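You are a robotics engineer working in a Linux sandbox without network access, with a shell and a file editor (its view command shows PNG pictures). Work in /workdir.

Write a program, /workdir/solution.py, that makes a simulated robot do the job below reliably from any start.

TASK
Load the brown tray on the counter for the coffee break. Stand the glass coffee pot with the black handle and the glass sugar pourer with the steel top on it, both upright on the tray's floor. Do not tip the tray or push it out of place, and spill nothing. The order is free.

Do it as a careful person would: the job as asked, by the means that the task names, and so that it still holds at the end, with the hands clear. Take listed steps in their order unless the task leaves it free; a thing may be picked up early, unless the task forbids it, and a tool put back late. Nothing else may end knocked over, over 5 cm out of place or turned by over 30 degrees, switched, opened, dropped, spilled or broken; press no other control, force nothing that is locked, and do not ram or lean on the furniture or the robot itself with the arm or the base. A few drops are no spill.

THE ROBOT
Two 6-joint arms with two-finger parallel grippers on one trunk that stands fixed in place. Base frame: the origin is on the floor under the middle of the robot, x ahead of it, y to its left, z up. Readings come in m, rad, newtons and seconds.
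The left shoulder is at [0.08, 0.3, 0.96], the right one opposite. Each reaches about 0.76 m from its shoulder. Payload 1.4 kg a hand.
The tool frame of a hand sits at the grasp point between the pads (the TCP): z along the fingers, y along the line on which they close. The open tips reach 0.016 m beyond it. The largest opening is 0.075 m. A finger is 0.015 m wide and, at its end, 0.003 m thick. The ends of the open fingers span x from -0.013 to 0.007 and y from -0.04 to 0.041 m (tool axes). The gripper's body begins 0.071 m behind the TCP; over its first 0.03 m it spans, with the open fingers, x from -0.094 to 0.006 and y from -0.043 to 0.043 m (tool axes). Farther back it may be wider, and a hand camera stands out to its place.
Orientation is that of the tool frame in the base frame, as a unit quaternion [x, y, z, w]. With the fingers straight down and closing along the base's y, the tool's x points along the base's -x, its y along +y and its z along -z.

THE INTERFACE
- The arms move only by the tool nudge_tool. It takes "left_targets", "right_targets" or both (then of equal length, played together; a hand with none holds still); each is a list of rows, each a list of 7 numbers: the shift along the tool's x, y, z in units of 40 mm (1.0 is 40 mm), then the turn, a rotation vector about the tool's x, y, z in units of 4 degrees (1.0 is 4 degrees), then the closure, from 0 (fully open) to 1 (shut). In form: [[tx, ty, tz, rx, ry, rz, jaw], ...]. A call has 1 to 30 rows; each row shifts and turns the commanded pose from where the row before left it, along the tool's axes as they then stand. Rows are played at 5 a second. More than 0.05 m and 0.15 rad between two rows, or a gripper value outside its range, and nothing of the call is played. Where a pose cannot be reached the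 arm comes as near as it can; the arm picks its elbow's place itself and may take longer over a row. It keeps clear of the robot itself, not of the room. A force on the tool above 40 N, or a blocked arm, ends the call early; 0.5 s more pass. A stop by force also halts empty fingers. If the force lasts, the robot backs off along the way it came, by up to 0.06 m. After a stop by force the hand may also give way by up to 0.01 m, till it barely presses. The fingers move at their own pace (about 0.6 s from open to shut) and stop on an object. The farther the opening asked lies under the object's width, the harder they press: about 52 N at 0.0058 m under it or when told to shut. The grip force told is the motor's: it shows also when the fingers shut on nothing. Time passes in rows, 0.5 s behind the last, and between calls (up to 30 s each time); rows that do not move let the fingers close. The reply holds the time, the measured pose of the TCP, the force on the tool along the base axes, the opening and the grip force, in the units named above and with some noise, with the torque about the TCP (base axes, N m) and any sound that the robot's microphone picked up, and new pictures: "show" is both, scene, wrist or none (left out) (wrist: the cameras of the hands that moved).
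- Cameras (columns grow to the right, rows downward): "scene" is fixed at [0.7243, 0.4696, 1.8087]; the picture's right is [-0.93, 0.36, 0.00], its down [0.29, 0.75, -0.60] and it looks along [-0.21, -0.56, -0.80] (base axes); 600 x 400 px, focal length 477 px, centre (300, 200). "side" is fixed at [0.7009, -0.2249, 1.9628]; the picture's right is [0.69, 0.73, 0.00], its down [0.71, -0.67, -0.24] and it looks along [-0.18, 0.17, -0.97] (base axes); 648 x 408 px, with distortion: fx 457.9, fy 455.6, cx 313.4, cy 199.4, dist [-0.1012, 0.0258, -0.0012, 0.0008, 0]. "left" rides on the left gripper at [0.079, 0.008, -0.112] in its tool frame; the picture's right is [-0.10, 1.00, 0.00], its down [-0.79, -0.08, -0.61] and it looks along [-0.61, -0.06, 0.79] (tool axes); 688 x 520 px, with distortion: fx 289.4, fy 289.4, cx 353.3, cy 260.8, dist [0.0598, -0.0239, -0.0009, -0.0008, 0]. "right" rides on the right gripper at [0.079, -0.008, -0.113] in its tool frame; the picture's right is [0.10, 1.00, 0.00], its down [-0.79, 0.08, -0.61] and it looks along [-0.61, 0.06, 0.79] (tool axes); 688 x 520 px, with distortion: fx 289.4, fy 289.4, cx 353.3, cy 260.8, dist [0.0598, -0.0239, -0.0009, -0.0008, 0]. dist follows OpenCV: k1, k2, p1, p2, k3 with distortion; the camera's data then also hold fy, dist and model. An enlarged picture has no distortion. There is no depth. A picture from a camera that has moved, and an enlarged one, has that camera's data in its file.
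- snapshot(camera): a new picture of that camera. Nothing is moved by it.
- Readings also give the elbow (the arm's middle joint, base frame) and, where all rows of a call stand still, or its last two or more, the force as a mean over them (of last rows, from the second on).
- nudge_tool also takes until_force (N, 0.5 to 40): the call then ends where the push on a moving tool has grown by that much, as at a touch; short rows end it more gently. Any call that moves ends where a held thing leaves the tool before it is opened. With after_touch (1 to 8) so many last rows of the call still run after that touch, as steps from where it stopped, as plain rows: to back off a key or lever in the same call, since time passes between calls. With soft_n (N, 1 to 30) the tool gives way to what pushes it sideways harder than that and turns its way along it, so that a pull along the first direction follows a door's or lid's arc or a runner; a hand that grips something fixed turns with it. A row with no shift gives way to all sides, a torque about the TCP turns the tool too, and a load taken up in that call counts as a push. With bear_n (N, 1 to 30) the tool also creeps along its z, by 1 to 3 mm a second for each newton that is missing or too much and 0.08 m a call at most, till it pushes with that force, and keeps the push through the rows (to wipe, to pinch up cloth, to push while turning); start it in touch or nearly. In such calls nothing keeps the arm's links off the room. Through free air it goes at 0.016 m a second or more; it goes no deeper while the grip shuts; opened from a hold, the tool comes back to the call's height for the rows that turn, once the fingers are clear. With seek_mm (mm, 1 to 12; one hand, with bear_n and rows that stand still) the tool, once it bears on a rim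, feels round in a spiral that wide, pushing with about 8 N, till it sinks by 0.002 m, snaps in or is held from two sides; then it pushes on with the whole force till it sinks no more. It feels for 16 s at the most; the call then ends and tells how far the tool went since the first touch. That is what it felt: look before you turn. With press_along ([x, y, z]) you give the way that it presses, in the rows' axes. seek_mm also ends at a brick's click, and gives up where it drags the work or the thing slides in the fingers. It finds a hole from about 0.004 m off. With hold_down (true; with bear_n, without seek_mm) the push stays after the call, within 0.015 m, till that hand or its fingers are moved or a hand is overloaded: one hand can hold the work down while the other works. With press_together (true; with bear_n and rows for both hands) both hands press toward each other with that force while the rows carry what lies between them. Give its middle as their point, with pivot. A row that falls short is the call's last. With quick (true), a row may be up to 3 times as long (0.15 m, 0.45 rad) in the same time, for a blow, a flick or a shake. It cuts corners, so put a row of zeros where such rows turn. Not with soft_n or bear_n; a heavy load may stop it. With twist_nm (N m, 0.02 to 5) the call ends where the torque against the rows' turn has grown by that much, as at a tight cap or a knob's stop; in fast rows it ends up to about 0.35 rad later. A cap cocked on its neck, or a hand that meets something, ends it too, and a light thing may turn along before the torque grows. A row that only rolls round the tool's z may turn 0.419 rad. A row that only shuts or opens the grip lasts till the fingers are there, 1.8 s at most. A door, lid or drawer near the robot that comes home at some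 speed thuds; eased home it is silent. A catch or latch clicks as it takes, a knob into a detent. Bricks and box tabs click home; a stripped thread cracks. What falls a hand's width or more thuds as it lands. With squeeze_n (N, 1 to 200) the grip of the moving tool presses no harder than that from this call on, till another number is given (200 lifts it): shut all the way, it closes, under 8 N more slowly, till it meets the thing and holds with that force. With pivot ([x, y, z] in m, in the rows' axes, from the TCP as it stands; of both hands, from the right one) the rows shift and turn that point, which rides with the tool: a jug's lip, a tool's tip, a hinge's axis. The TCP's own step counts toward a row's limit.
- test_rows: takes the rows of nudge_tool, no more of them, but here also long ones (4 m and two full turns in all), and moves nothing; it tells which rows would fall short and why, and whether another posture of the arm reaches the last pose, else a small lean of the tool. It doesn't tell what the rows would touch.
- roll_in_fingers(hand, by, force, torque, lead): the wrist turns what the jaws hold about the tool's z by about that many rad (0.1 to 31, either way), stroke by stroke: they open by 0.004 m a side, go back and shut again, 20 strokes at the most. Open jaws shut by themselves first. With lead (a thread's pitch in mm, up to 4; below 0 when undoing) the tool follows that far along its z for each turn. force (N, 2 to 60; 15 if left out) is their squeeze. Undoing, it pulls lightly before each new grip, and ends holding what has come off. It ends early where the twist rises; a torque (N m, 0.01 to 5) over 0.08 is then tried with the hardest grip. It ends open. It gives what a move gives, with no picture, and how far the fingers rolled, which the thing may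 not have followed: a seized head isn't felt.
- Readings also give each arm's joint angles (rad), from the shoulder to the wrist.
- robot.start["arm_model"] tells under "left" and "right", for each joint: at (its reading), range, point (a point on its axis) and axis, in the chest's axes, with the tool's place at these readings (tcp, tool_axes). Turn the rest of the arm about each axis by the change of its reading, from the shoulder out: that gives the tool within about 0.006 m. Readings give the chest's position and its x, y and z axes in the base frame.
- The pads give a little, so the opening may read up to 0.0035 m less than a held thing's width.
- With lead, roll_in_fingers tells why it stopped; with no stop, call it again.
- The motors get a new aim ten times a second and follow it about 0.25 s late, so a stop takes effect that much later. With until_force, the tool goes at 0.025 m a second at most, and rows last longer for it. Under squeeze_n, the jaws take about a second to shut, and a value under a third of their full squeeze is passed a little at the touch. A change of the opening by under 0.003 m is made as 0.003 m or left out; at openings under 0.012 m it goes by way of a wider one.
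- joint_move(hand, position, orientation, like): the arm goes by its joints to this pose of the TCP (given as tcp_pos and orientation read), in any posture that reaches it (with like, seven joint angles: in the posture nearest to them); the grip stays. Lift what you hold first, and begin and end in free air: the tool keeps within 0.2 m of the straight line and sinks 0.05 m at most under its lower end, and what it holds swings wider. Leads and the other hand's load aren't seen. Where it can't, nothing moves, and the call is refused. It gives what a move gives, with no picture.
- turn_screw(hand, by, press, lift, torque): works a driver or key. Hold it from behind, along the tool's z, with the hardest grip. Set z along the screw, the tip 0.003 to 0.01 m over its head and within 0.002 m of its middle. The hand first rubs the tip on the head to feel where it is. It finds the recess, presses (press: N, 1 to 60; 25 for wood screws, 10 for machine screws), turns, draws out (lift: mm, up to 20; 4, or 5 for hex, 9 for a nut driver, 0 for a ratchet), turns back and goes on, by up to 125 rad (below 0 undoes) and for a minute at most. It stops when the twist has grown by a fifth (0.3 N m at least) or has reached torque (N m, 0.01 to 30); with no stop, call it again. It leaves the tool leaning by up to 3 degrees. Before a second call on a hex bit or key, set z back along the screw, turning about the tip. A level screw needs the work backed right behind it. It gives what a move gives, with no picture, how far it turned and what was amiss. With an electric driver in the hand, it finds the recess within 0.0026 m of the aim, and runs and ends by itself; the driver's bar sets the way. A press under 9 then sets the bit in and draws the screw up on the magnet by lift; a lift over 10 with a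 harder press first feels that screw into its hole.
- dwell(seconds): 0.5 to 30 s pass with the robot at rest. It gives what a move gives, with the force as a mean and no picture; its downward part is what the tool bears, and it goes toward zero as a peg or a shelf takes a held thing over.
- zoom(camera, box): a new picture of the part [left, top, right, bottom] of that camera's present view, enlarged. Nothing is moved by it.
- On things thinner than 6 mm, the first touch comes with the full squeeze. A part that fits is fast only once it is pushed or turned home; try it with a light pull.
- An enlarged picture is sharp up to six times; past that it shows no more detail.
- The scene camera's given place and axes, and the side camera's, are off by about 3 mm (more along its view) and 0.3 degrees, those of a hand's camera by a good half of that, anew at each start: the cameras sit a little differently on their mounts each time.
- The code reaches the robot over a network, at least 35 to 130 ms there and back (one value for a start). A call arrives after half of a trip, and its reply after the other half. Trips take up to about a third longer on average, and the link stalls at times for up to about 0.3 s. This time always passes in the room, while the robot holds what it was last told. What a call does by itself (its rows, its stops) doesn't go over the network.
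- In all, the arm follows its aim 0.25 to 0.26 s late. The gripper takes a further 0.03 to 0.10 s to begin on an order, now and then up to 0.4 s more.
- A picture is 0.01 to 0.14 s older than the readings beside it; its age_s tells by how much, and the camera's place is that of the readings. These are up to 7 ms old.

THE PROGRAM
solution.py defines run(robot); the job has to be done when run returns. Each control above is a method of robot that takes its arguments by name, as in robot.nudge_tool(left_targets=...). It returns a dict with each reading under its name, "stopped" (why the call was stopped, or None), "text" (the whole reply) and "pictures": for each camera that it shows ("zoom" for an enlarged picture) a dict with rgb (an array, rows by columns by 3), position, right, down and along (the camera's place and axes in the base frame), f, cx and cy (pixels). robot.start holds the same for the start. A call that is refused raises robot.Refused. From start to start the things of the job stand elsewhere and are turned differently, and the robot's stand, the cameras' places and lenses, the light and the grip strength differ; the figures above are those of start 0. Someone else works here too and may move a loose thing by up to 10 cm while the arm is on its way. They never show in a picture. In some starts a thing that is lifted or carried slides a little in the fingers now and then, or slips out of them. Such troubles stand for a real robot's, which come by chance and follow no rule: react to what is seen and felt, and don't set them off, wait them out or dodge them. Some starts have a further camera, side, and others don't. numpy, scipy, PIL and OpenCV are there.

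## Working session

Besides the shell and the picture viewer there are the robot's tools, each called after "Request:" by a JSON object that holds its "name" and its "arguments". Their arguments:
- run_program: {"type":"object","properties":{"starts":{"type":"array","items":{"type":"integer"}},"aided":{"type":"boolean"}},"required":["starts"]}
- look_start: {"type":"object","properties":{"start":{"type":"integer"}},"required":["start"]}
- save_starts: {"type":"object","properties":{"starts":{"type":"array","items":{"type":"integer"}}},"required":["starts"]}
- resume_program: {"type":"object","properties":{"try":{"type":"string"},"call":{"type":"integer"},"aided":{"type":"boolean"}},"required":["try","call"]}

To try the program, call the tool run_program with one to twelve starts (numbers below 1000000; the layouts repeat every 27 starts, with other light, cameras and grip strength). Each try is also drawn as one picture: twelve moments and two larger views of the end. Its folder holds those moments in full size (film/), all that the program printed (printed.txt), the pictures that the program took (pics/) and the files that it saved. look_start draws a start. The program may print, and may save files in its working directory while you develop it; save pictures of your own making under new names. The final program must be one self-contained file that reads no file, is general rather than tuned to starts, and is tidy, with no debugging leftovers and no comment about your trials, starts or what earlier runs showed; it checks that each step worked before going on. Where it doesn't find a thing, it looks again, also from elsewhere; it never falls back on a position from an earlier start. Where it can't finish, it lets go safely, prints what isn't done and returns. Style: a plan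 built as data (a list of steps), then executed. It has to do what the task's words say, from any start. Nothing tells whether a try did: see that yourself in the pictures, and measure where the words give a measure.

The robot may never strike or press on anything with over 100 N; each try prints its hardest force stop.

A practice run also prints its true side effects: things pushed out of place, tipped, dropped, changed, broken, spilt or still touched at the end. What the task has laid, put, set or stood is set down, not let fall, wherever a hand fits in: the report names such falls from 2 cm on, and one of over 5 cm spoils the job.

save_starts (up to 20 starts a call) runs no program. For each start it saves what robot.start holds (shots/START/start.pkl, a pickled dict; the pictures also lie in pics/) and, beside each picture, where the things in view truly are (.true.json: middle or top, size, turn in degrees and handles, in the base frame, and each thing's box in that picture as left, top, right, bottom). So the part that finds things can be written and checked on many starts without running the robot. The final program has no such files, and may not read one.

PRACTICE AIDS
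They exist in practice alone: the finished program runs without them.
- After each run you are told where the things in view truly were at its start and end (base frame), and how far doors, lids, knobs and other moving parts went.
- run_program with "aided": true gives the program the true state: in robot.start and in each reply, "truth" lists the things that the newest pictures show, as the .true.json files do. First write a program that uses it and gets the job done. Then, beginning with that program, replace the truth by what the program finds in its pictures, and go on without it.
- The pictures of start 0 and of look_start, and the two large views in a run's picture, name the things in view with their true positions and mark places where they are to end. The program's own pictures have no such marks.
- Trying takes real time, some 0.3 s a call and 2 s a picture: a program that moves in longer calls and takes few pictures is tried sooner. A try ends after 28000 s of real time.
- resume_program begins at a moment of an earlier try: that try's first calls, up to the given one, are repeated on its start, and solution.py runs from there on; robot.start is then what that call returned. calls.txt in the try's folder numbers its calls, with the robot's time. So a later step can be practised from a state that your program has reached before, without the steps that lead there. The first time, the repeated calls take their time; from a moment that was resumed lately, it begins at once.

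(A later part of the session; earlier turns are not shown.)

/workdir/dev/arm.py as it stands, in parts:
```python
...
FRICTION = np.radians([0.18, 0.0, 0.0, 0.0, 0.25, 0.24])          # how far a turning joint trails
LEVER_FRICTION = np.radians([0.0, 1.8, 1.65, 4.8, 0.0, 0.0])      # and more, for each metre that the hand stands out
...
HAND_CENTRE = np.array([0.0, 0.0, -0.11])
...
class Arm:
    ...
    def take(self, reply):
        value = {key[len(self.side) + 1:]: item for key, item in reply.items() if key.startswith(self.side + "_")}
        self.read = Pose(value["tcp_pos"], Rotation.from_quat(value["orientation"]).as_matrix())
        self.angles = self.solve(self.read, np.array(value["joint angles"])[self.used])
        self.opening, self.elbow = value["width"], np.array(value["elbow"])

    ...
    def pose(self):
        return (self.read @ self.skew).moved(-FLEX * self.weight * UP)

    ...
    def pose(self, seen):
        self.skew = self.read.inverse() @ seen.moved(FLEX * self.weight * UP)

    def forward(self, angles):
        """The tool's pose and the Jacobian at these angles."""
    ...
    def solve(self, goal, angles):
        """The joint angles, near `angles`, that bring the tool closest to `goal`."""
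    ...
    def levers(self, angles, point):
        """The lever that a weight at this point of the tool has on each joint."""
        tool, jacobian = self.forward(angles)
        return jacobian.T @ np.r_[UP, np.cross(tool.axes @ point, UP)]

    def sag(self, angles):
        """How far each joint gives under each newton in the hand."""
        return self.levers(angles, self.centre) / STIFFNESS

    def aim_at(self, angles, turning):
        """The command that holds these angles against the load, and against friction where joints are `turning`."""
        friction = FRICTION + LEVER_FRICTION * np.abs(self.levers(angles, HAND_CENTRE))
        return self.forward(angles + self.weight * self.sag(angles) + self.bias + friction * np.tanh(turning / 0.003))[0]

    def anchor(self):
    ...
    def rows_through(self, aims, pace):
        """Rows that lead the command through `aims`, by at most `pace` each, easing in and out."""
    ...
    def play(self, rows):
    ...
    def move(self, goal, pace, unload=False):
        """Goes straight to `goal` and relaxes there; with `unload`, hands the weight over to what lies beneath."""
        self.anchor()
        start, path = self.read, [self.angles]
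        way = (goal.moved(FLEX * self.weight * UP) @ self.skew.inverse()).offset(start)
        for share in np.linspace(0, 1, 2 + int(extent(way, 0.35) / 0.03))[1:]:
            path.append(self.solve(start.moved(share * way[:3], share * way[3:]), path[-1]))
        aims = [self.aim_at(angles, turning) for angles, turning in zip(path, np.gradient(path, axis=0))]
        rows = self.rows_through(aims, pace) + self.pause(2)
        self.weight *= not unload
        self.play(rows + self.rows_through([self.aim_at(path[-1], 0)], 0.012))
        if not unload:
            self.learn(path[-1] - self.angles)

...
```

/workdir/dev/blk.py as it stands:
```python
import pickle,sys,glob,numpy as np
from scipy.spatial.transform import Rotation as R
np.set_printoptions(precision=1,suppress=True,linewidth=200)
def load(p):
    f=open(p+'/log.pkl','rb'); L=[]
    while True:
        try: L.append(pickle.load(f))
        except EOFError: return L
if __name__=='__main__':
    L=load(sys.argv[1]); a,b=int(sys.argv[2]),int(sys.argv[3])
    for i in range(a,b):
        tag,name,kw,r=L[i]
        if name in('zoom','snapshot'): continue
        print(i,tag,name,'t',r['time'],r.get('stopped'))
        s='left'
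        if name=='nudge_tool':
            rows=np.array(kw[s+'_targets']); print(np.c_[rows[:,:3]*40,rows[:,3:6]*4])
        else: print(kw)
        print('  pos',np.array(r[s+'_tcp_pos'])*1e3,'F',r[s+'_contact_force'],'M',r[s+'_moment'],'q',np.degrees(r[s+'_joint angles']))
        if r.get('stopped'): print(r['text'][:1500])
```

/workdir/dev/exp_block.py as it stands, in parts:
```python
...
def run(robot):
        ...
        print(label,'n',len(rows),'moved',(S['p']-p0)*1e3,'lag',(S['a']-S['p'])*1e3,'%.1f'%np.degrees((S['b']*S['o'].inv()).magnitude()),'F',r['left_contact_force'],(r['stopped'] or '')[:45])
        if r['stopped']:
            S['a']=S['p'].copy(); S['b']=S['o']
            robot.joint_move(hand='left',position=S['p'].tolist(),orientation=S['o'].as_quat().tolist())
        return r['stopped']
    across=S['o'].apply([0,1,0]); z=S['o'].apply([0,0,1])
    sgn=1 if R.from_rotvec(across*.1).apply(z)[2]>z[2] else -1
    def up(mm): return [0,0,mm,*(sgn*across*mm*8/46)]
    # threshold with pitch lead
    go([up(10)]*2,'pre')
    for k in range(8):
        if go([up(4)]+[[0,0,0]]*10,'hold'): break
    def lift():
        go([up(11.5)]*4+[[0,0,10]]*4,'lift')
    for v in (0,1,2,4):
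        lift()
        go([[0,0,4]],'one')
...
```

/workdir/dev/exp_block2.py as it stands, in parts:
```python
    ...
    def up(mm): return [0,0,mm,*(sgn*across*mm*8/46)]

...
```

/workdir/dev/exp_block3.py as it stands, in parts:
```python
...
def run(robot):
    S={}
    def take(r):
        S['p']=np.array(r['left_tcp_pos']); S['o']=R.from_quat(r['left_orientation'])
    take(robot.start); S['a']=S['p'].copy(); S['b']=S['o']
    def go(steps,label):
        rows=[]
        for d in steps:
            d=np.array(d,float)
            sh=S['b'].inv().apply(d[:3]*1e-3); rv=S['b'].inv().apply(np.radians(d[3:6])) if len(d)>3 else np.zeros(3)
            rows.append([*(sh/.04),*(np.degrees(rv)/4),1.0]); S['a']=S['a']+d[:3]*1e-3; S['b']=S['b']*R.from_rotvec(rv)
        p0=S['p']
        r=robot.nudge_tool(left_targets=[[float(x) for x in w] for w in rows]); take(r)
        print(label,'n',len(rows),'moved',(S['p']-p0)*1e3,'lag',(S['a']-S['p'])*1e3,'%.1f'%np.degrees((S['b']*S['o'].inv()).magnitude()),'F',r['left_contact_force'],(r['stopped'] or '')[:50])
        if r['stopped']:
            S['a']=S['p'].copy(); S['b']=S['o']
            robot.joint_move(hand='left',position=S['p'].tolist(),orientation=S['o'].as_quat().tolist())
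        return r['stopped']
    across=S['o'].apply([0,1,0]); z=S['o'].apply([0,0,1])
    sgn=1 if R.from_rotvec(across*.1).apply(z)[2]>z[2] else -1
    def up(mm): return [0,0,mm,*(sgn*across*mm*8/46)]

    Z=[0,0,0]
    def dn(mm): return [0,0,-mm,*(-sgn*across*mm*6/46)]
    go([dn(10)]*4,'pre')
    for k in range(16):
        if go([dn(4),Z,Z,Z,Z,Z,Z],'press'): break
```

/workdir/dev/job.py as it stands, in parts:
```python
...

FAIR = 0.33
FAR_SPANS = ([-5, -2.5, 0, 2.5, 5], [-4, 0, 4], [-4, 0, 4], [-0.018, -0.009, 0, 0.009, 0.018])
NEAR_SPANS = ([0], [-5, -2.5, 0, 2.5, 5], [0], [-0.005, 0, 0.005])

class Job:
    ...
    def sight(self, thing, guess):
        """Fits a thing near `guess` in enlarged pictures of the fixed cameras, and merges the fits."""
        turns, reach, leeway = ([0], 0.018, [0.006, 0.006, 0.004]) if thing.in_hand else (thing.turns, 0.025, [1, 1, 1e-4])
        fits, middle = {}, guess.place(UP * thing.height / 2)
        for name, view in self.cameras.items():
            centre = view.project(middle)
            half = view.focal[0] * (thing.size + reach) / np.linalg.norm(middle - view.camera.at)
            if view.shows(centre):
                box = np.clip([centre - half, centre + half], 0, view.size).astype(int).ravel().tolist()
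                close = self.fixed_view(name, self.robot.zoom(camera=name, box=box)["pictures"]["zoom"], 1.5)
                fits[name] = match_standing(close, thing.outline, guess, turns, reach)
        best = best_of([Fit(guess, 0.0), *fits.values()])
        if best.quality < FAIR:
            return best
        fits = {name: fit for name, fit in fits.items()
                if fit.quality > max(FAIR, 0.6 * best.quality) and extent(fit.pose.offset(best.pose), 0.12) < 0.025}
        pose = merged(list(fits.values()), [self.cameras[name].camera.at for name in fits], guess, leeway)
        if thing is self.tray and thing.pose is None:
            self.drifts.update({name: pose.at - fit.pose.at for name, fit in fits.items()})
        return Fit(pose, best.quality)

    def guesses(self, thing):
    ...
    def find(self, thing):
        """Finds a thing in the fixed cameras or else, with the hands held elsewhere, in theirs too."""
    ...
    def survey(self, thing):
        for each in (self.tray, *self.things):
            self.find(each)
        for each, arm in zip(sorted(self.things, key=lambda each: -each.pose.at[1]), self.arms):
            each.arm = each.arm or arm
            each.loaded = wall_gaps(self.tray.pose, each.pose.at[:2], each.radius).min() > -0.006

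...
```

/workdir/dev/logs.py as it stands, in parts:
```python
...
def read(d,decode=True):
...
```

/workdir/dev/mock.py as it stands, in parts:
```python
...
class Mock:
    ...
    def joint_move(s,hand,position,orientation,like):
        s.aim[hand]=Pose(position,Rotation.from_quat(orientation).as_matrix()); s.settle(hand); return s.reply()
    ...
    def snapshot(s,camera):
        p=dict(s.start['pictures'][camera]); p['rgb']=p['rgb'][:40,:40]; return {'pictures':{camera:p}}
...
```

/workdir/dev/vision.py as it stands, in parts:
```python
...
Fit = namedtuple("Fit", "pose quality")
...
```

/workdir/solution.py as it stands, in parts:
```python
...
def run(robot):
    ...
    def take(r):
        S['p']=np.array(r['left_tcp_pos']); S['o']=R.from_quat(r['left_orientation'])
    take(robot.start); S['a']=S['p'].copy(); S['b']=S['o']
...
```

```bash
cd /workdir/dev && mkdir -p v3 && cp vision.py arm.py job.py v3/ && python3 - <<'EOF'
s=open('arm.py').read()
s=s.replace('''    def aim_at(self, angles, turning):
        """The command that holds these angles against the load, and against friction where joints are `turning`."""
        friction = FRICTION + LEVER_FRICTION * np.abs(self.levers(angles, HAND_CENTRE))
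        return self.forward(angles + self.weight * self.sag(angles) + self.bias + friction * np.tanh(turning / 0.003))[0]
''','''    def aim_at(self, angles, turning, share=1.0):
        """The command that holds these angles against the load, and against friction where joints are `turning`."""
        friction = (FRICTION + LEVER_FRICTION * np.abs(self.levers(angles, HAND_CENTRE))) * np.tanh(turning / 0.003)
        return self.forward(angles + self.weight * self.sag(angles) + self.bias + share * friction)[0]
''')
s=s.replace('''        """Goes straight to `goal` and relaxes there; with `unload`, hands the weight over to what lies beneath."""
''','''        """Goes straight to `goal`; with `unload`, hands the weight over to what lies beneath.

        At the goal, friction is left to bear part of the load: an arm at rest far below its command counts as blocked.
        """
''')
s=s.replace('''        self.play(rows + self.rows_through([self.aim_at(path[-1], 0)], 0.012))
''','''        self.play(rows + self.rows_through([self.aim_at(path[-1], -self.weight * self.sag(path[-1]), 0.9)], 0.012))
''')
open('arm.py','w').write(s)
s=open('job.py').read()
s=s.replace('''        if thing is self.tray and thing.pose is None:
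            self.drifts.update({name: pose.at - fit.pose.at for name, fit in fits.items()})
        return Fit(pose, best.quality)
''','''        if thing is self.tray and thing.pose is None:
            self.drifts.update({name: pose.at - fit.pose.at for name, fit in fits.items()})
        return Fit(pose, best.quality)
''')
s=s.replace('''        for each in (self.tray, *self.things):
            self.find(each)
''','''        for each in (self.tray, *self.things):
            self.find(each)
        self.tray.turns = SMALL_TURNS
        self.tray.sweep = (tray_outline, self.tray.pose.yaw + SMALL_TURNS[::2], self.tray.size)
''')
s=s.replace('''FAIR = 0.33
''','''FAIR = 0.33
SMALL_TURNS = np.radians(np.arange(-36, 37, 3))      # partly hidden, the tray would also fit a quarter turn off
''')
open('job.py','w').write(s)
EOF
./build.sh dev && python3 mock.py "[(4,0),(7,0.1)]" 2>&1 | tail -8
```

```text
Both things stand on the tray.
4 38 calls 99 s [array([36.,  8.]), array([12., 13.])]
set_down: trouble
lift: trouble
lift: trouble
lift: trouble
Both things stand on the tray.
7 52 calls 118 s [array([40.,  2.]), array([9., 9.])]
```

Request:
{"name": "run_program", "arguments": {"starts": [4,7], "aided": true}}

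```text
start 4: the program ran to its end; ended at 220 s after 124 calls; force stops 0; side effects: none; picture: runs/021_start4/film.png
truly, at the start (base frame, m): glass carafe middle [0.602, 0.14, 0.982], turned 180.0 degrees; fruit tray middle [0.649, -0.212, 0.925], turned 0.0 degrees; sugar pourer middle [0.666, -0.397, 0.977], turned -177.0 degrees; dishwasher start key middle [0.474, -0.156, 0.826], slid to -0.0 (shut 0.0, open 0.002); dishwasher cancel key middle [0.474, -0.086, 0.826], slid to -0.0 (shut 0.0, open 0.002)
truly, at the end (base frame, m): glass carafe middle [0.591, -0.173, 0.986], turned 153.0 degrees; fruit tray middle [0.647, -0.21, 0.925], turned 0.0 degrees; sugar pourer middle [0.71, -0.262, 0.981], turned -125.0 degrees; dishwasher cancel key middle [0.474, -0.086, 0.826], slid to -0.0 (shut 0.0, open 0.002)
truly, parts that move: dishwasher start key slides from 0 (shut) to 2 (open) mm: -0 at the start, -0 to -0 on the way, -0 at the end; dishwasher cancel key slides from 0 (shut) to 2 (open) mm: -0 at the start, -0 to -0 on the way, -0 at the end; carafe brewer lid turns from 0 (shut) to 75 (open) degrees: -0 at the start, -0 to -0 on the way, -0 at the end; carafe brewer twelve oz key slides from 0 (shut) to 2 (open) mm: -0 at the start, -0 to -0 on the way, -0 at the end; carafe brewer sixteen oz key slides from 0 (shut) to 2 (open) mm: -0 at the start, -0 to -0 on the way, -0 at the end; carafe brewer twenty-two oz key slides from 0 (shut) to 2 (open) mm: -0 at the start, -0 to -0 on the way, -0 at the end; pod brewer lid turns from 0 (shut) to 75 (open) degrees: -0 at the start, -0 to -0 on the way, -0 at the end; pod brewer six oz key slides from 0 (shut) to 2 (open) mm: -0 at the start, -0 to -0 on the way, -0 at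 the end
set_down: stopped in row 7 (left hand): the arm was blocked; the commanded pose is now the measured one
Both things stand on the tray.

start 7: the program ran to its end; ended at 163 s after 105 calls; force stops 0; side effects: none; picture: runs/021_start7/film.png
truly, at the start (base frame, m): glass carafe middle [0.602, 0.24, 0.982], turned 180.0 degrees; fruit tray middle [0.624, 0.041, 0.925], turned 176.0 degrees; sugar pourer middle [0.584, -0.148, 0.977], turned -95.0 degrees; dishwasher start key middle [0.474, -0.056, 0.826], slid to -0.0 (shut 0.0, open 0.002); dishwasher cancel key middle [0.474, 0.014, 0.826], slid to -0.0 (shut 0.0, open 0.002); spoon middle [0.726, -0.518, 0.751], turned -80.0 degrees
truly, at the end (base frame, m): glass carafe middle [0.633, 0.071, 0.986], turned 155.0 degrees; fruit tray middle [0.624, 0.041, 0.925], turned 176.0 degrees; sugar pourer middle [0.563, -0.001, 0.981], turned -81.0 degrees; dishwasher start key middle [0.474, -0.056, 0.826], slid to -0.0 (shut 0.0, open 0.002); dishwasher cancel key middle [0.474, 0.014, 0.826], slid to -0.0 (shut 0.0, open 0.002)
truly, parts that move: dishwasher start key slides from 0 (shut) to 2 (open) mm: -0 at the start, -0 to -0 on the way, -0 at the end; dishwasher cancel key slides from 0 (shut) to 2 (open) mm: -0 at the start, -0 to -0 on the way, -0 at the end; carafe brewer lid turns from 0 (shut) to 75 (open) degrees: -0 at the start, -0 to -0 on the way, -0 at the end; carafe brewer twelve oz key slides from 0 (shut) to 2 (open) mm: -0 at the start, -0 to -0 on the way, -0 at the end; carafe brewer sixteen oz key slides from 0 (shut) to 2 (open) mm: -0 at the start, -0 to -0 on the way, -0 at the end; carafe brewer twenty-two oz key slides from 0 (shut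) to 2 (open) mm: -0 at the start, -0 to -0 on the way, -0 at the end; pod brewer lid turns from 0 (shut) to 75 (open) degrees: -0 at the start, -0 to -0 on the way, -0 at the end; pod brewer six oz key slides from 0 (shut) to 2 (open) mm: -0 at the start, -0 to -0 on the way, -0 at the end
Both things stand on the tray.
```

```bash
cd /workdir/dev && python3 blk4.py 021_start7 021_start4 | cut -c1-150; sed -n '/^LIFT coffee/,/^LET_GO/p' ../runs/021_start4/diag.txt | cut -c1-150
```

```text
start7 30 grasp  3/3 lag0 [0. 1. 1.] cmd [0. 0. 0.] last [0. 0. 0.] lag [0. 1. 1.] 0.1 
start7 33 lift c 22/22 lag0 [0. 1. 1.] cmd [ 6. -3. 76.] last [ 1. -0. -6.] lag [ 7. -2. 38.] 7.2 
start7 35 lift c 10/10 lag0 [ 7. -2. 38.] cmd [-1. -0.  5.] last [ 0.  0. -6.] lag [ 6. -2. 38.] 7.2 
start7 37 carry  20/20 lag0 [ 6. -2. 38.] cmd [  29. -149.    3.] last [-0.  2. -4.] lag [ 6. -3. 35.] 6.6 
start7 45 set_do 7/7 lag0 [ 6. -3. 35.] cmd [-1. -5. -3.] last [-1.  2. -8.] lag [ 7. -3. 37.] 6.9 
start7 47 set_do 9/9 lag0 [ 7. -3. 37.] cmd [  1.  -0. -24.] last [-1.  1. -3.] lag [ 7. -3. 37.] 6.9 
start7 49 set_do 13/13 lag0 [ 7. -3. 37.] cmd [ -7.   3. -49.] last [-1.  0. -5.] lag [1. 0. 2.] 0.3 
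start4 30 grasp  3/3 lag0 [-0.  0. -0.] cmd [0. 0. 0.] last [0. 0. 0.] lag [-0. -0. -0.] 0.2 
start4 33 lift c 21/21 lag0 [-0. -0. -0.] cmd [ 5. -2. 74.] last [ 1. -0. -6.] lag [ 6. -2. 33.] 6.5 
start4 35 carry  19/19 lag0 [ 6. -2. 33.] cmd [  -8. -159.    3.] last [-0.  3. -8.] lag [ 6. -3. 32.] 6.5 
start4 37 carry  16/16 lag0 [ 6. -3. 32.] cmd [  -3. -130.    5.] last [ 1.  2. -8.] lag [ 6. -4. 41.] 7.4 
start4 45 set_do 7/7 lag0 [ 6. -4. 41.] cmd [-3. -9.  3.] last [ 0.  1. -8.] lag [10. -8. 64.] 12.0 BLOCK
start4 48 lift c 20/20 lag0 [2. 1. 4.] cmd [-3.  5. 64.] last [ 1. -1. -7.] lag [ 5. -3. 43.] 7.3 
start4 50 lift c 7/7 lag0 [ 5. -3. 43.] cmd [-0. -0.  3.] last [ 0. -1. -7.] lag [ 4. -4. 38.] 6.8 
start4 52 carry  6/6 lag0 [ 4. -4. 38.] cmd [ 16. -14.   0.] last [-2. -1. -8.] lag [ 5. -3. 40.] 6.8 
start4 60 set_do 5/5 lag0 [ 5. -3. 40.] cmd [ 2. -1. -5.] last [-1. -1. -8.] lag [ 5. -3. 36.] 6.5 
start4 62 set_do 6/6 lag0 [ 5. -3. 36.] cmd [ 1. -0.  2.] last [-1. -1. -9.] lag [ 5. -2. 36.] 6.7 
start4 64 set_do 15/15 lag0 [ 5. -2. 36.] cmd [  0.  -0. -22.] last [ 1. -1. -7.] lag [ 6. -1. 43.] 7.1 
start4 66 set_do 16/16 lag0 [ 6. -1. 43.] cmd [ -5.   4. -45.] last [-0.  0. -6.] lag [1. 1. 8.] 0.9 
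LIFT coffee pot #31
   hold L0.61 d [-0.2  0.1  0.3 -0.   0.3] w 0.0162 err [ 1.3 -0.5  0.2] yaw 0.6 lean 0.7/0 foot 0.910
   move miss [-0.5  0.2  4.2 -0.1 -0.4  0.2] W 3.33 #33
   hold L0.56 d [-0.6 -0.  -0.2 -0.1  0.3] w 0.0162 err [ 1.5 -1.7 -0.3] yaw 0.5 lean 0.7/0 foot 0.949
CARRY coffee pot #34
   move miss [ 0.5  0.3  0.4 -0.1 -0.1  0. ] W 3.40 #35
   hold L0.42 0.45 0.46 d [-0.   0.  -1.3  0.1  0.5] w 0.0162 err [ 2.  -6.7  3.7] yaw 0.3 lean 0.6/0 foot 0.948
   move miss [ 1.6 -0.1  5.1 -0.4 -0.5 -0.1] W 3.49 #37
   hold L0.50 0.5 0.5 d [ 1.8 -1.7  1.7 -0.1 -0.3] w 0.0162 err [  2.1 -10.7   5.4] yaw 0.4 lean 0.4/0 foot 0.944
LINE_UP coffee pot #38
   sight tray [0.88, 0.82] err [ 7. -1. -0.] yaw 0.2 lean 0.3/0 foot 0.910
   sight sugar pourer [0.47, 0.45] err [ 5.  -0.8  0.5] yaw 0.0 lean 0.1/0 foot 0.910
   sight coffee pot [0.65, 0.76] err [ 4.2 -0.2  0.5] yaw 0.5 lean 0.5/0 foot 0.943
SET_DOWN coffee pot #44
  SETBACK stopped in row 7 (left hand): the arm was blocked; the commanded pose is now the measured one [] err [ 28.  315.3 -13.5] yaw 27.2 lean 0.0/5
LIFT coffee pot #45
   hold L0.54 d [ 0.9 -0.5  0.3  0.3 -0. ] w 0.0162 err [ 0.4  3.2 -3.7] yaw -0.1 lean 5.0/5 foot 0.915
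   move miss [ 0.7  0.8  6.8 -0.5 -0.4  0.3] W 3.31 #48
   hold L0.49 0.53 0.52 d [ 1.   0.2 -0.  -0.3 -0.3] w 0.0162 err [ 6.1 -1.3 -1.1] yaw 0.7 lean 0.2/0 foot 0.946
   move miss [-0.5 -1.1 -0.6  0.   0.1 -0.1] W 3.24 #50
   hold L0.50 0.51 0.5 d [-1.  -1.1 -0.4  0.1 -0.2] w 0.0162 err [ 5.3 -1.7 -0.1] yaw -0.0 lean 0.3/0 foot 0.954
CARRY coffee pot #51
   move miss [ 1.   0.1  1.7  0.  -0.   0.1] W 3.07 #52
   hold L0.49 0.49 0.49 d [-0.1  0.1 -0.6 -0.1  0. ] w 0.0162 err [ 5.8 -1.5  0.2] yaw 0.1 lean 0.2/0 foot 0.951
LINE_UP coffee pot #53
   sight tray [0.89, 0.89] err [ 6.8 -1.  -0. ] yaw 0.0 lean 0.4/0 foot 0.910
   sight sugar pourer [0.5, 0.44] err [ 5.1 -0.7  0.5] yaw 0.0 lean 0.0/0 foot 0.910
   sight coffee pot [0.63, 0.77] err [ 4.1 -0.9 -1.8] yaw 0.3 lean 0.2/0 foot 0.949
SET_DOWN coffee pot #59
   move miss [ 1.3  0.1  3.  -0.2 -0.4 -0. ] W 3.18 #60
   hold L0.51 d [-0.1  0.1  0.2 -0.1 -0.1] w 0.0162 err [ 2.8 -0.1 -3.8] yaw 0.3 lean 0.3/1 foot 0.949
   move miss [ 0.1  0.2  1.3 -0.3 -0.2  0. ] W 3.34 #62
   hold L0.48 0.5 0.49 d [ 0.4 -0.2  0.  -0.1  0.1] w 0.0162 err [ 2.9  0.7 -4.1] yaw 0.3 lean 0.3/1 foot 0.951
   move miss [ 0.5  1.8  5.4 -0.2 -0.2  0.2] W 3.29 #64
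   hold L0.51 d [ 0.7  1.   0.   0.  -0. ] w 0.0162 err [ 3.6 -0.1 -4.2] yaw -0.1 lean 0.3/1 foot 0.922
   move miss [ 0.1 -0.9 -0.4  0.  -0.3 -0. ] W 0.00 #66
   hold L0.44 0.46 0.46 d [-0.1 -0.2  0.4  0.2 -0.2] w 0.0162 err [ 3.1 -0.7 -2. ] yaw 0.5 lean 0.2/0 foot 0.914
   vs spot err [ 3.9 -1.4 -0.5] yaw 0.3 lean 0.0/0 foot 0.914 tray err [ 6.8 -1.  -0. ] y
LET_GO coffee pot #67
```

```bash
cd /workdir/dev && python3 - <<'EOF'
s=open('exp_block.py').read()
head=s[:s.index("    # threshold with pitch lead")]
head=head.replace("[:45]","[:50]")
body='''
    Z=[0,0,0]
    def dn(mm): return [-0.0*mm,0,-mm,*(-sgn*across*mm*8/46)]
    go([dn(10)]*7,'pre')
    for k in range(14):
        if go([dn(7),Z,Z,Z,Z,Z,Z,Z],'press'): break
'''
open('exp_block3.py','w').write(head+body)
EOF
cp exp_block3.py ../solution.py; python3 blk.py ../runs/021_start4 45 46 | head -10
```

```text
45 set_down coffee pot nudge_tool t 79.2 stopped in row 7 (left hand): the arm was blocked; the commanded pose is now the measured one
[[-3.2 -1.2 -0.4 -0.2 -0.4 -0.3]
 [-3.7 -2.8 -0.1 -0.1 -0.4 -0.3]
 [-2.3 -4.4  0.5  0.1 -0.1 -0.2]
 [-1.6 -3.   0.4  0.1 -0.1 -0.1]
 [ 0.   0.   0.   0.   0.   0. ]
 [ 0.   0.   0.   0.   0.   0. ]
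 [ 8.   2.   0.6  0.2  1.   0.7]]
  pos [ 536.9 -156.8 1060. ] F [0.2, -0.2, -1.8] M [-0.02, 0.06, 0.0] q [ 48.4  43.6   0.   54.7  10.4 110.8   7.5]
time: 79.2
```

Request:
{"name": "resume_program", "arguments": {"try": "017_start4", "call": 31}}

```text
start 4: the program ran to its end; ended at 75 s after 11 calls; force stops 0; side effects: carafe is still touched; picture: runs/022_start4/film.png
truly, at the start (base frame, m): glass carafe middle [0.602, 0.14, 0.982], turned 180.0 degrees; fruit tray middle [0.649, -0.212, 0.925], turned 0.0 degrees; sugar pourer middle [0.666, -0.397, 0.977], turned -177.0 degrees; dishwasher start key middle [0.474, -0.156, 0.826], slid to -0.0 (shut 0.0, open 0.002); dishwasher cancel key middle [0.474, -0.086, 0.826], slid to -0.0 (shut 0.0, open 0.002)
truly, at the end (base frame, m): glass carafe middle [0.648, 0.13, 0.982], turned -178.0 degrees; fruit tray middle [0.649, -0.212, 0.925], turned 0.0 degrees; sugar pourer middle [0.666, -0.397, 0.977], turned -177.0 degrees; dishwasher cancel key middle [0.474, -0.086, 0.826], slid to -0.0 (shut 0.0, open 0.002); carafe brewer middle [0.962, 0.087, 1.055], turned -90.0 degrees; carafe brewer lid middle [0.905, 0.088, 1.215], turned to -0.0 degrees (shut 0.0, open 75.0); carafe brewer twelve oz key middle [0.912, 0.119, 1.231], slid to -0.0 (shut 0.0, open 0.002); carafe brewer sixteen oz key middle [0.912, 0.087, 1.231], slid to -0.0 (shut 0.0, open 0.002); carafe brewer twenty-two oz key middle [0.912, 0.055, 1.231], slid to -0.0 (shut 0.0, open 0.002); pod brewer middle [0.962, -0.055, 1.055], turned -90.0 degrees; pod brewer lid middle [0.905, -0.054, 1.215], turned to -0.0 degrees (shut 0.0, open 75.0); pod brewer six oz key middle [0.912, -0.023, 1.231], slid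 to -0.0 (shut 0.0, open 0.002); pod brewer eight oz key middle [0.912, -0.055, 1.231], slid to -0.0 (shut 0.0, open 0.002); pod brewer ten oz key middle [0.912, -0.087, 1.231], slid to -0.0 (shut 0.0, open 0.002)
truly, parts that move: dishwasher start key slides from 0 (shut) to 2 (open) mm: -0 at the start, -0 to -0 on the way, -0 at the end; dishwasher cancel key slides from 0 (shut) to 2 (open) mm: -0 at the start, -0 to -0 on the way, -0 at the end; carafe brewer lid turns from 0 (shut) to 75 (open) degrees: -0 at the start, -0 to -0 on the way, -0 at the end; carafe brewer twelve oz key slides from 0 (shut) to 2 (open) mm: -0 at the start, -0 to -0 on the way, -0 at the end; carafe brewer sixteen oz key slides from 0 (shut) to 2 (open) mm: -0 at the start, -0 to -0 on the way, -0 at the end; carafe brewer twenty-two oz key slides from 0 (shut) to 2 (open) mm: -0 at the start, -0 to -0 on the way, -0 at the end; pod brewer lid turns from 0 (shut) to 75 (open) degrees: -0 at the start, -0 to -0 on the way, -0 at the end; pod brewer six oz key slides from 0 (shut) to 2 (open) mm: -0 at the start, -0 to -0 on the way, -0 at the end
pre n 7 moved [16.8 -4.6 -4.5] lag [-16.8   4.6 -65.5] 11.1 F [-4.5, -0.4, 7.4] 
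press n 8 moved [ 2.9 -0.8 -0.2] lag [-19.7   5.4 -72.3] 12.2 F [-7.1, 1.6, 6.6] 
press n 8 moved [ 3.2 -1.4 -0.6] lag [-22.9   6.8 -78.7] 13.6 F [-5.1, -0.5, 8.4] 
press n 8 moved [ 1.3 -0.9 -0.6] lag [-24.2   7.7 -85.1] 14.8 F [-6.7, 1.1, 10.5] 
press n 8 moved [ 3.6 -1.4 -0.2] lag [-27.8   9.1 -91.9] 16.0 F [-7.5, 1.6, 9.9] 
press n 8 moved [ 2.5 -0.9 -0.4] lag [-30.3  10.  -98.5] 17.3 F [-7.0, 0.8, 10.9] 
press n 8 moved [ 4.1 -1.2 -1.1] lag [ -34.4   11.2 -104.4] 18.3 F [-6.8, 1.4, 11.7] 
press n 8 moved [ 2.4 -1.  -0.4] lag [ -36.8   12.2 -111. ] 19.7 F [-6.5, 0.9, 12.6] 
press n 8 moved [ 4.8 -1.6 -0.8] lag [ -41.6   13.8 -117.2] 20.6 F [-7.5, 0.8, 12.3] 
press n 8 moved [4.9 0.2 7.8] lag [ -46.5   13.6 -132. ] 23.3 F [-0.5, -0.1, 2.2] stopped in row 8 (left hand): the arm was blocked;
```

```bash
cd /workdir/dev && cat > blk6.py <<'EOF'
import pickle,sys,re,numpy as np,types
from scipy.spatial.transform import Rotation as R
from blk import load
ns={}; exec(open('vision.py').read()+open('arm.py').read(),ns)
Arm,Pose=ns['Arm'],ns['Pose']
np.set_printoptions(precision=1,suppress=True,linewidth=200)
for d in sys.argv[1:]:
    L=load('../runs/'+d); s='left'
    arm=Arm(types.SimpleNamespace(start=L[0][3]),s)
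    for i,(tag,name,kw,r) in enumerate(L):
        if s+'_tcp_pos' not in r: continue
        q0=arm.angles; arm.take(r)
        if i==0: a,b=arm.read.at,R.from_matrix(arm.read.axes)
        if name=='joint_move' and kw['hand']==s: a,b=np.array(kw['position']),R.from_quat(kw['orientation'])
        if name=='nudge_tool' and s+'_targets' in kw:
            rows=np.array(kw[s+'_targets']); st=r.get('stopped'); Q=[]
            for row in rows:
                a=a+b.apply(row[:3]*.04); b=b*R.from_rotvec(np.radians(row[3:6]*4))
                Q.append((a,b))
            if 0.005<r[s+'_width']<0.07 and i<110:
                ref=q0 if st else arm.angles
                e=[np.degrees(arm.solve(Pose(x,y.as_matrix()),arm.angles)-ref) for x,y in Q[-3:]]
                print(d[4:],i,tag[:6],len(rows),'err before relax',e[0],'end',e[-1],'BLOCK (vs start)' if st else '')
EOF
python3 blk6.py 021_start4 021_start7 015_start4 017_start7| cut -c1-150
```

```text
start4 30 grasp  3 err before relax [ 0.  -0.1  0.2 -0.2 -0.1  0.1] end [ 0.  -0.1  0.2 -0.2 -0.1  0.1] 
start4 33 lift c 21 err before relax [ 0.2 -2.  -1.6 -4.6  0.9 -0.1] end [ 0.1 -1.  -0.8 -4.7  0.6  0. ] 
start4 35 carry  19 err before relax [ 0.2 -0.8 -1.7 -5.   0.4 -0.1] end [-0.  -0.9 -0.6 -5.   0.4  0. ] 
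start4 37 carry  16 err before relax [ 0.1 -0.9 -2.3 -5.2  0.1 -0.2] end [-0.1 -1.  -1.2 -5.2  0.1 -0.1] 
start4 45 set_do 7 err before relax [ 0.9  0.7 -5.8 -3.4  1.3  0.6] end [ 0.7  0.6 -4.7 -3.4  0.8  0.3] BLOCK (vs start)
start4 48 lift c 20 err before relax [-0.1 -2.5 -1.3 -5.5  0.7  0. ] end [-0.1 -1.2 -1.4 -4.7  0.5  0. ] 
start4 50 lift c 7 err before relax [ 0.1 -1.4 -2.4 -4.6  0.7  0.2] end [ 0.  -0.9 -1.3 -4.7  0.2  0.1] 
start4 52 carry  6 err before relax [-0.2 -0.5 -3.3 -4.   0.6  0.3] end [-0.1 -0.6 -2.2 -4.   0.4 -0. ] 
start4 60 set_do 5 err before relax [-0.2 -0.7 -2.4 -4.5  0.7 -0.2] end [-0.1 -0.8 -1.2 -4.6  0.3 -0.2] 
start4 62 set_do 6 err before relax [-0.2 -1.1 -1.7 -5.   0.3 -0.1] end [-0.1 -1.1 -0.6 -5.   0.3  0. ] 
start4 64 set_do 15 err before relax [-0.2 -2.7 -1.1 -5.3  0.5 -0.1] end [-0.2 -1.3 -1.2 -4.5  0.4 -0.1] 
start4 66 set_do 16 err before relax [-0.  -1.1 -0.6 -1.4  0.5 -0.2] end [-0.  -0.2 -0.7  0.1  0.3 -0.3] 
start7 30 grasp  3 err before relax [-0.1 -0.1 -0.1  0.1 -0.1 -0.1] end [-0.1 -0.1 -0.1  0.1 -0.1 -0.1] 
start7 33 lift c 22 err before relax [ 0.3 -2.  -1.7 -5.2  0.5 -0.4] end [ 0.2 -1.1 -0.9 -5.3  0.3 -0.3] 
start7 35 lift c 10 err before relax [ 0.3 -2.1 -1.5 -5.7  0.4 -0.1] end [ 0.2 -1.2 -1.  -5.   0.2 -0. ] 
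start7 37 carry  20 err before relax [ 0.3 -0.8 -2.  -4.9 -0.6 -0.3] end [ 0.1 -0.8 -0.9 -4.9 -0.2 -0.1] 
start7 45 set_do 7 err before relax [ 0.3 -0.7 -2.1 -5.1  0.1 -0. ] end [ 0.1 -0.8 -1.2 -4.9  0.  -0.1] 
start7 47 set_do 9 err before relax [ 0.  -0.8 -1.  -6.  -0.1 -0.1] end [ 0.1 -0.9 -1.  -4.9  0.1 -0. ] 
start7 49 set_do 13 err before relax [ 0.  -0.3 -0.6 -1.5  0.3 -0. ] end [ 0.   0.  -0.5  0.3  0.2 -0.1] 
start4 29 grasp  3 err before relax [-0.3  0.4  0.1 -0.3 -0.4 -0.2] end [-0.3  0.4  0.1 -0.3 -0.4 -0.2] 
start4 31 lift c 18 err before relax [-0.1 -2.  -0.4 -6.   0.4 -0. ] end [-0.1 -2.4 -1.8 -4.4  0.5 -0.1] 
start4 33 lift c 2 err before relax [-0.1 -2.2 -1.3 -4.6  0.4 -0.2] end [-0.2 -2.  -0.5 -5.5  0.3 -0.4] 
start4 34 lift c 1 err before relax [-0.2 -2.  -0.5 -5.7  0.3 -0.5] end [-0.2 -2.  -0.5 -5.7  0.3 -0.5] 
start4 35 carry  7 err before relax [-1.4 -1.9 -0.5 -4.6  0.2 -0.2] end [-0.  -0.7 -2.2 -4.2  0.2 -0.2] 
start4 36 carry  2 err before relax [ 0.  -1.2 -1.7 -4.9  0.7 -0. ] end [-0.1 -0.8 -1.6 -4.6  0.3  0.2] 
start4 38 carry  7 err before relax [-1.3 -1.9 -1.3 -4.3  0.2  0.1] end [-0.1 -0.8 -2.2 -5.2  0.3 -0.2] 
start4 40 carry  7 err before relax [-0.9 -2.6  0.4 -5.4  0.5 -0.2] end [ 0.  -1.1 -1.6 -4.9 -0.  -0.2] 
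start4 42 carry  7 err before relax [-0.8 -3.4  2.1 -6.   0.3 -0.1] end [ 0.  -1.2 -1.7 -4.2 -0.1 -0.2] 
start4 44 carry  7 err before relax [-0.6 -3.4  2.2 -6.3  0.6  0.2] end [ 0.1 -0.8 -2.  -4.6 -0.   0. ] 
start4 52 carry  3 err before relax [-1.1 -4.   4.2 -7.3 -0.6 -0.3] end [ 0.1 -1.2 -1.3 -4.7  0.9  0.6] 
start4 53 carry  1 err before relax [ 0.1 -1.2 -0.2 -5.3  0.9  0.4] end [ 0.1 -1.2 -0.2 -5.3  0.9  0.4] 
start4 61 set_do 4 err before relax [-0.3 -2.1 -3.  -2.7  0.1  0.5] end [ 0.2 -2.7 -0.6 -6.   0.8  0.1] 
start4 62 set_do 3 err before relax [ 0.2 -2.9 -0.7 -6.3  0.7  0.1] end [ 0.1 -3.2 -1.1 -6.8  0.4  0.3] BLOCK (vs start)
start4 64 lift c 6 err before relax [ 0.1 -1.3 -2.9 -3.4  0.6  0.1] end [ 0.2 -3.1 -0.5 -5.6  0.6 -0.1] 
start4 66 lift c 2 err before relax [ 0.2 -2.5 -2.1 -4.2  1.   0. ] end [-0.  -2.8 -1.2 -5.2  0.5 -0. ] 
start4 67 carry  2 err before relax [-0.1 -3.2  2.6 -6.6  0.1 -0. ] end [ 0.  -0.8 -1.5 -4.5  0.5  0. ] 
start4 68 carry  3 err before relax [ 0.2 -1.4 -1.7 -4.9  0.8 -0. ] end [-0.1 -1.  -0.8 -4.9  0.3 -0.1] 
start4 76 set_do 2 err before relax [-0.  -1.9 -1.9 -4.8  0.3 -0.1] end [-0.2 -2.7 -1.  -5.2  0.2 -0.2] 
start4 77 set_do 3 err before relax [-0.2 -2.9 -1.3 -5.3  0.2 -0.2] end [-0.2 -3.2 -2.1 -5.4  0.2 -0.3] BLOCK (vs start)
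start4 79 lift c 6 err before relax [-0.1 -0.8 -4.  -2.7  0.5  0.2] end [ 0.  -2.6 -1.6 -5.1  0.6  0. ] 
start4 81 lift c 1 err before relax [-0.1 -1.9 -1.8 -5.4  0.4  0.1] end [-0.1 -1.9 -1.8 -5.4  0.4  0.1] 
start4 82 carry  2 err before relax [ 0.1 -2.8  2.  -6.2  0.7  0.1] end [-0.1 -0.5 -1.9 -4.8  0.7  0.1] 
start4 83 carry  2 err before relax [-0.1 -0.9 -1.9 -5.2  0.3  0.1] end [ 0.  -0.7 -1.5 -4.8  0.5  0.1] 
start4 91 set_do 3 err before relax [ 0.9 -1.4 -4.  -3.2  1.2  0.3] end [-0.2 -3.1 -0.6 -6.5  0.  -0.2] 
start4 92 set_do 3 err before relax [-0.1 -3.4 -0.6 -6.8  0.1 -0.2] end [ 0.1 -3.9 -0.6 -7.5  0.1 -0.1] BLOCK (vs start)
start4 94 lift c 6 err before relax [ 0.1 -1.3 -2.5 -3.9  0.4 -0. ] end [ 0.1 -3.  -0.3 -6.2  0.4 -0.2] 
start4 96 lift c 2 err before relax [ 0.2 -2.9 -0.7 -5.4  0.7 -0.3] end [ 0.4 -2.7 -1.1 -4.6  1.  -0.4] BLOCK (vs start)
start4 98 lift c 7 err before relax [ 0.1 -1.1 -3.3 -3.5  0.6 -0. ] end [ 0.2 -2.5 -1.2 -5.8  0.6 -0.2] 
start4 100 lift c 1 err before relax [ 0.2 -1.8 -2.1 -5.1  0.6  0.1] end [ 0.2 -1.8 -2.1 -5.1  0.6  0.1] 
start4 101 carry  4 err before relax [ 0.2 -5.3  5.2 -7.8  0.3  0.2] end [ 0.  -0.8 -2.3 -4.8  0.7  0.3] 
start4 102 carry  1 err before relax [ 0.1 -0.9 -1.8 -5.1  0.4  0.1] end [ 0.1 -0.9 -1.8 -5.1  0.4  0.1] 
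start4 103 carry  1 err before relax [-0.2 -1.  -1.8 -4.6  0.2 -0.1] end [-0.2 -1.  -1.8 -4.6  0.2 -0.1] 
start7 31 grasp  3 err before relax [-0.1  0.1 -0.1 -0.2 -0.  -0.3] end [-0.1  0.1 -0.1 -0.2 -0.  -0.3] 
start7 34 lift c 20 err before relax [ 0.2 -2.3 -1.6 -5.   0.7 -0.5] end [ 0.1 -1.6 -1.  -5.6  0.5 -0.3] 
start7 36 carry  18 err before relax [ 0.3 -0.7 -1.8 -4.8 -0.5 -0.4] end [ 0.1 -1.5 -1.2 -5.4 -0.2 -0.1] 
start7 38 carry  6 err before relax [  0.2  -3.5   5.4 -14.9  -0.5   0.4] end [  0.1  -2.7   4.8 -14.3  -0.3   0.2] BLOCK (vs start)
start7 41 lift c 18 err before relax [-0.2 -6.7  2.3 -9.6 -0.4  0.2] end [-0.1 -5.9  1.7 -9.  -0.3  0. ] BLOCK (vs start)
start7 44 lift c 18 err before relax [  0.   -7.1   3.6 -11.3   0.1   0. ] end [  0.   -6.4   3.  -10.7   0.   -0. ] BLOCK (vs start)
start7 47 lift c 18 err before relax [ 0.1 -2.3 -0.7 -6.   0.1 -0.3] end [ 0.  -1.6 -1.3 -5.5 -0.1 -0.2] 
start7 49 carry  9 err before relax [  0.   10.7 -15.3  -3.4   0.1   0.1] end [  0.    9.9 -14.7  -3.9   0.1  -0. ] BLOCK (vs start)
start7 52 lift c 18 err before relax [ 0.  -2.4 -0.9 -5.9 -0.1 -0.1] end [ 0.  -1.6 -1.5 -5.3 -0.2 -0.1] 
start7 54 carry  6 err before relax [ 0.1 -0.7 -2.  -5.   0.1  0. ] end [ 0.  -1.4 -1.4 -5.6 -0.1 -0.2] 
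start7 62 set_do 5 err before relax [ 0.9 -0.3 -2.2 -6.3  0.7  0. ] end [ 0.7 -1.1 -1.6 -5.8  0.5 -0.1] BLOCK (vs start)
start7 65 lift c 18 err before relax [ 0.  -2.4 -0.7 -6.4 -0.1 -0.2] end [-0.  -1.6 -1.3 -5.8 -0.2 -0.1] 
start7 67 carry  6 err before relax [ 0.3 -0.6 -2.1 -4.9  0.3  0.3] end [ 0.1 -1.4 -1.5 -5.4  0.1  0.1] 
start7 75 set_do 7 err before relax [ 0.  -0.6 -0.7 -5.9 -0.1  0.3] end [-0.  -1.4 -1.3 -5.3 -0.2  0.1] 
start7 77 set_do 11 err before relax [ 0.1 -0.6 -1.1 -5.7  0.   0.3] end [ 0.  -1.4 -1.7 -5.1 -0.   0.1] 
start7 79 set_do 13 err before relax [-0.1 -0.6 -0.  -2.4 -0.  -0. ] end [-0.1 -0.3  0.1 -0.2 -0.   0. ] 
```

```bash
cd /workdir/dev && python3 - <<'EOF'
s=open('exp_block2.py').read()
head=s[:s.index("    Z=[0,0,0]")]
body='''
    Z=[0,0,0]
    T=[robot.start['time']]
    def jm(a,b,label):
        p0=S['p']; S['a']=a; S['b']=b; t0=robot.snapshot(camera='scene')['time']
        r=robot.joint_move(hand='left',position=a.tolist(),orientation=b.as_quat().tolist(),like=robot.start['left_joint angles']); take(r)
        print(label,'jm dt %.1f'%(r['time']-t0),'moved',(S['p']-p0)*1e3,'lag',(S['a']-S['p'])*1e3,'%.1f'%np.degrees((S['b']*S['o'].inv()).magnitude()),(r['stopped'] or '')[:60])
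        return r['stopped']
    U=np.array([0,0,1e-3])
    A1=A0+U*60
    jm(A1,B0,'raise')
    jm(A1+2*U,B0,'+2'); jm(A1+2*U,B0,'+0'); jm(A1+2*U,B0,'+0')
    def reset():
        jm(A1+10*U,B0,'reset'); jm(A1-10*U,B0,'reset')
    def test(steps,label):
        if go(steps,label): reset()
    reset()
    test([Z]*3,'still')
    test([up(10),Z,Z,Z,up(-10),Z,Z],'up zzz down zz')
    test([up(10),Z,Z,Z,up(-10),Z],'up zzz down z')
    test([up(10),Z,Z,Z,up(-10)],'up zzz down')
    test([up(-5),up(15),Z,Z,Z,up(-15),Z,Z],'up zzz down zz')
    test([up(15),Z,Z,Z,up(-15),Z],'up zzz down z')
    test([up(15),Z,Z,Z,up(-15)],'up zzz down')
    for k in range(8):
        if go([up(2),Z,Z],'scan'): break
'''
open('exp_block4.py','w').write(head+body)
EOF
cp exp_block4.py ../solution.py
```

```text
(no output)
```

Request:
{"name": "resume_program", "arguments": {"try": "017_start4", "call": 46}}

```text
start 4: the program crashed; ended at 78 s after 1 calls; force stops 0; side effects: carafe is still touched; picture: runs/023_start4/film.png
truly, at the start (base frame, m): glass carafe middle [0.602, 0.14, 0.982], turned 180.0 degrees; fruit tray middle [0.649, -0.212, 0.925], turned 0.0 degrees; sugar pourer middle [0.666, -0.397, 0.977], turned -177.0 degrees; dishwasher start key middle [0.474, -0.156, 0.826], slid to -0.0 (shut 0.0, open 0.002); dishwasher cancel key middle [0.474, -0.086, 0.826], slid to -0.0 (shut 0.0, open 0.002)
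truly, at the end (base frame, m): glass carafe middle [0.592, -0.161, 1.021], turned 154.0 degrees; fruit tray middle [0.649, -0.212, 0.925], turned 0.0 degrees; sugar pourer middle [0.666, -0.397, 0.977], turned -177.0 degrees; dishwasher start key middle [0.474, -0.156, 0.826], slid to -0.0 (shut 0.0, open 0.002); dishwasher cancel key middle [0.474, -0.086, 0.826], slid to -0.0 (shut 0.0, open 0.002); vanilla coffee pod middle [0.848, -0.276, 1.024], turned -148.0 degrees; morning roast coffee pod middle [0.848, -0.276, 1.147], turned -149.0 degrees; morning roast coffee pod middle [0.848, -0.276, 1.208], turned -148.0 degrees; caramel coffee pod middle [0.894, -0.247, 1.085], turned -148.0 degrees; morning roast coffee pod middle [0.895, -0.247, 1.147], turned -148.0 degrees; pod carousel rack middle [0.915, -0.28, 1.084], turned to -0.0 degrees (shut 0.0, open 360.0); morning roast coffee pod middle [0.941, -0.218, 1.085], turned -148.0 degrees; vanilla coffee pod middle [0.941, -0.218, 1.024], turned -148.0 degrees; pod brewer lid middle [0.905, -0.054, 1.215], turned to -0.0 degrees (shut 0.0, open 75.0); pod brewer ten oz key middle [0.912, -0.087, 1.231], slid to -0.0 (shut 0.0, open 0.002); morning roast coffee pod middle [0.941, -0.218, 1.147], turned -148.0 degrees
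truly, parts that move: dishwasher start key slides from 0 (shut) to 2 (open) mm: -0 at the start, -0 to -0 on the way, -0 at the end; dishwasher cancel key slides from 0 (shut) to 2 (open) mm: -0 at the start, -0 to -0 on the way, -0 at the end; pod carousel rack turns from 0 (shut) to 360 (open) degrees: -0 at the start, -0 to -0 on the way, -0 at the end; pod brewer lid turns from 0 (shut) to 75 (open) degrees: -0 at the start, -0 to -0 on the way, -0 at the end; pod brewer ten oz key slides from 0 (shut) to 2 (open) mm: -0 at the start, -0 to -0 on the way, -0 at the end
Traceback (most recent call last):
  File "solution.py", line 36, in run
    jm(A1,B0,'raise')
    ~~^^^^^^^^^^^^^^^
  File "solution.py", line 30, in jm
    p0=S['p']; S['a']=a; S['b']=b; t0=robot.snapshot(camera='scene')['time']
                                      ~~~~~~~~~~~~~~~~~~~~~~~~~~~~~~^^^^^^^^
KeyError: 'time'
```

```bash
cd /workdir/dev && sed -i "s/t0=robot.snapshot(camera='scene')\['time'\]/t0=S['t']/; s/S\['p'\]=np.array(r\['left_tcp_pos'\]);/S['t']=r.get('time',0); S['p']=np.array(r['left_tcp_pos']);/" exp_block4.py && python3 - <<'EOF'
from blk import load
L=load('../runs/017_start4'); print(L[46][1], list(L[46][3].keys())); print(L[39][1],L[39][3]['left_joint angles'])
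EOF
sed -i "s/like=robot.start\['left_joint angles'\]/like=S['q']/; s/S\['t'\]=r.get('time',0);/S['t']=r.get('time',0); S['q']=r['left_joint angles'];/" exp_block4.py; cp exp_block4.py ../solution.py
```

```text
zoom ['stopped', 'text', '3.11 times; it has an f, cx and cy of its own', 'truth', 'pictures']
nudge_tool [0.833, 0.71, 0.0, 1.054, 0.005, 1.944, 0.113]
```

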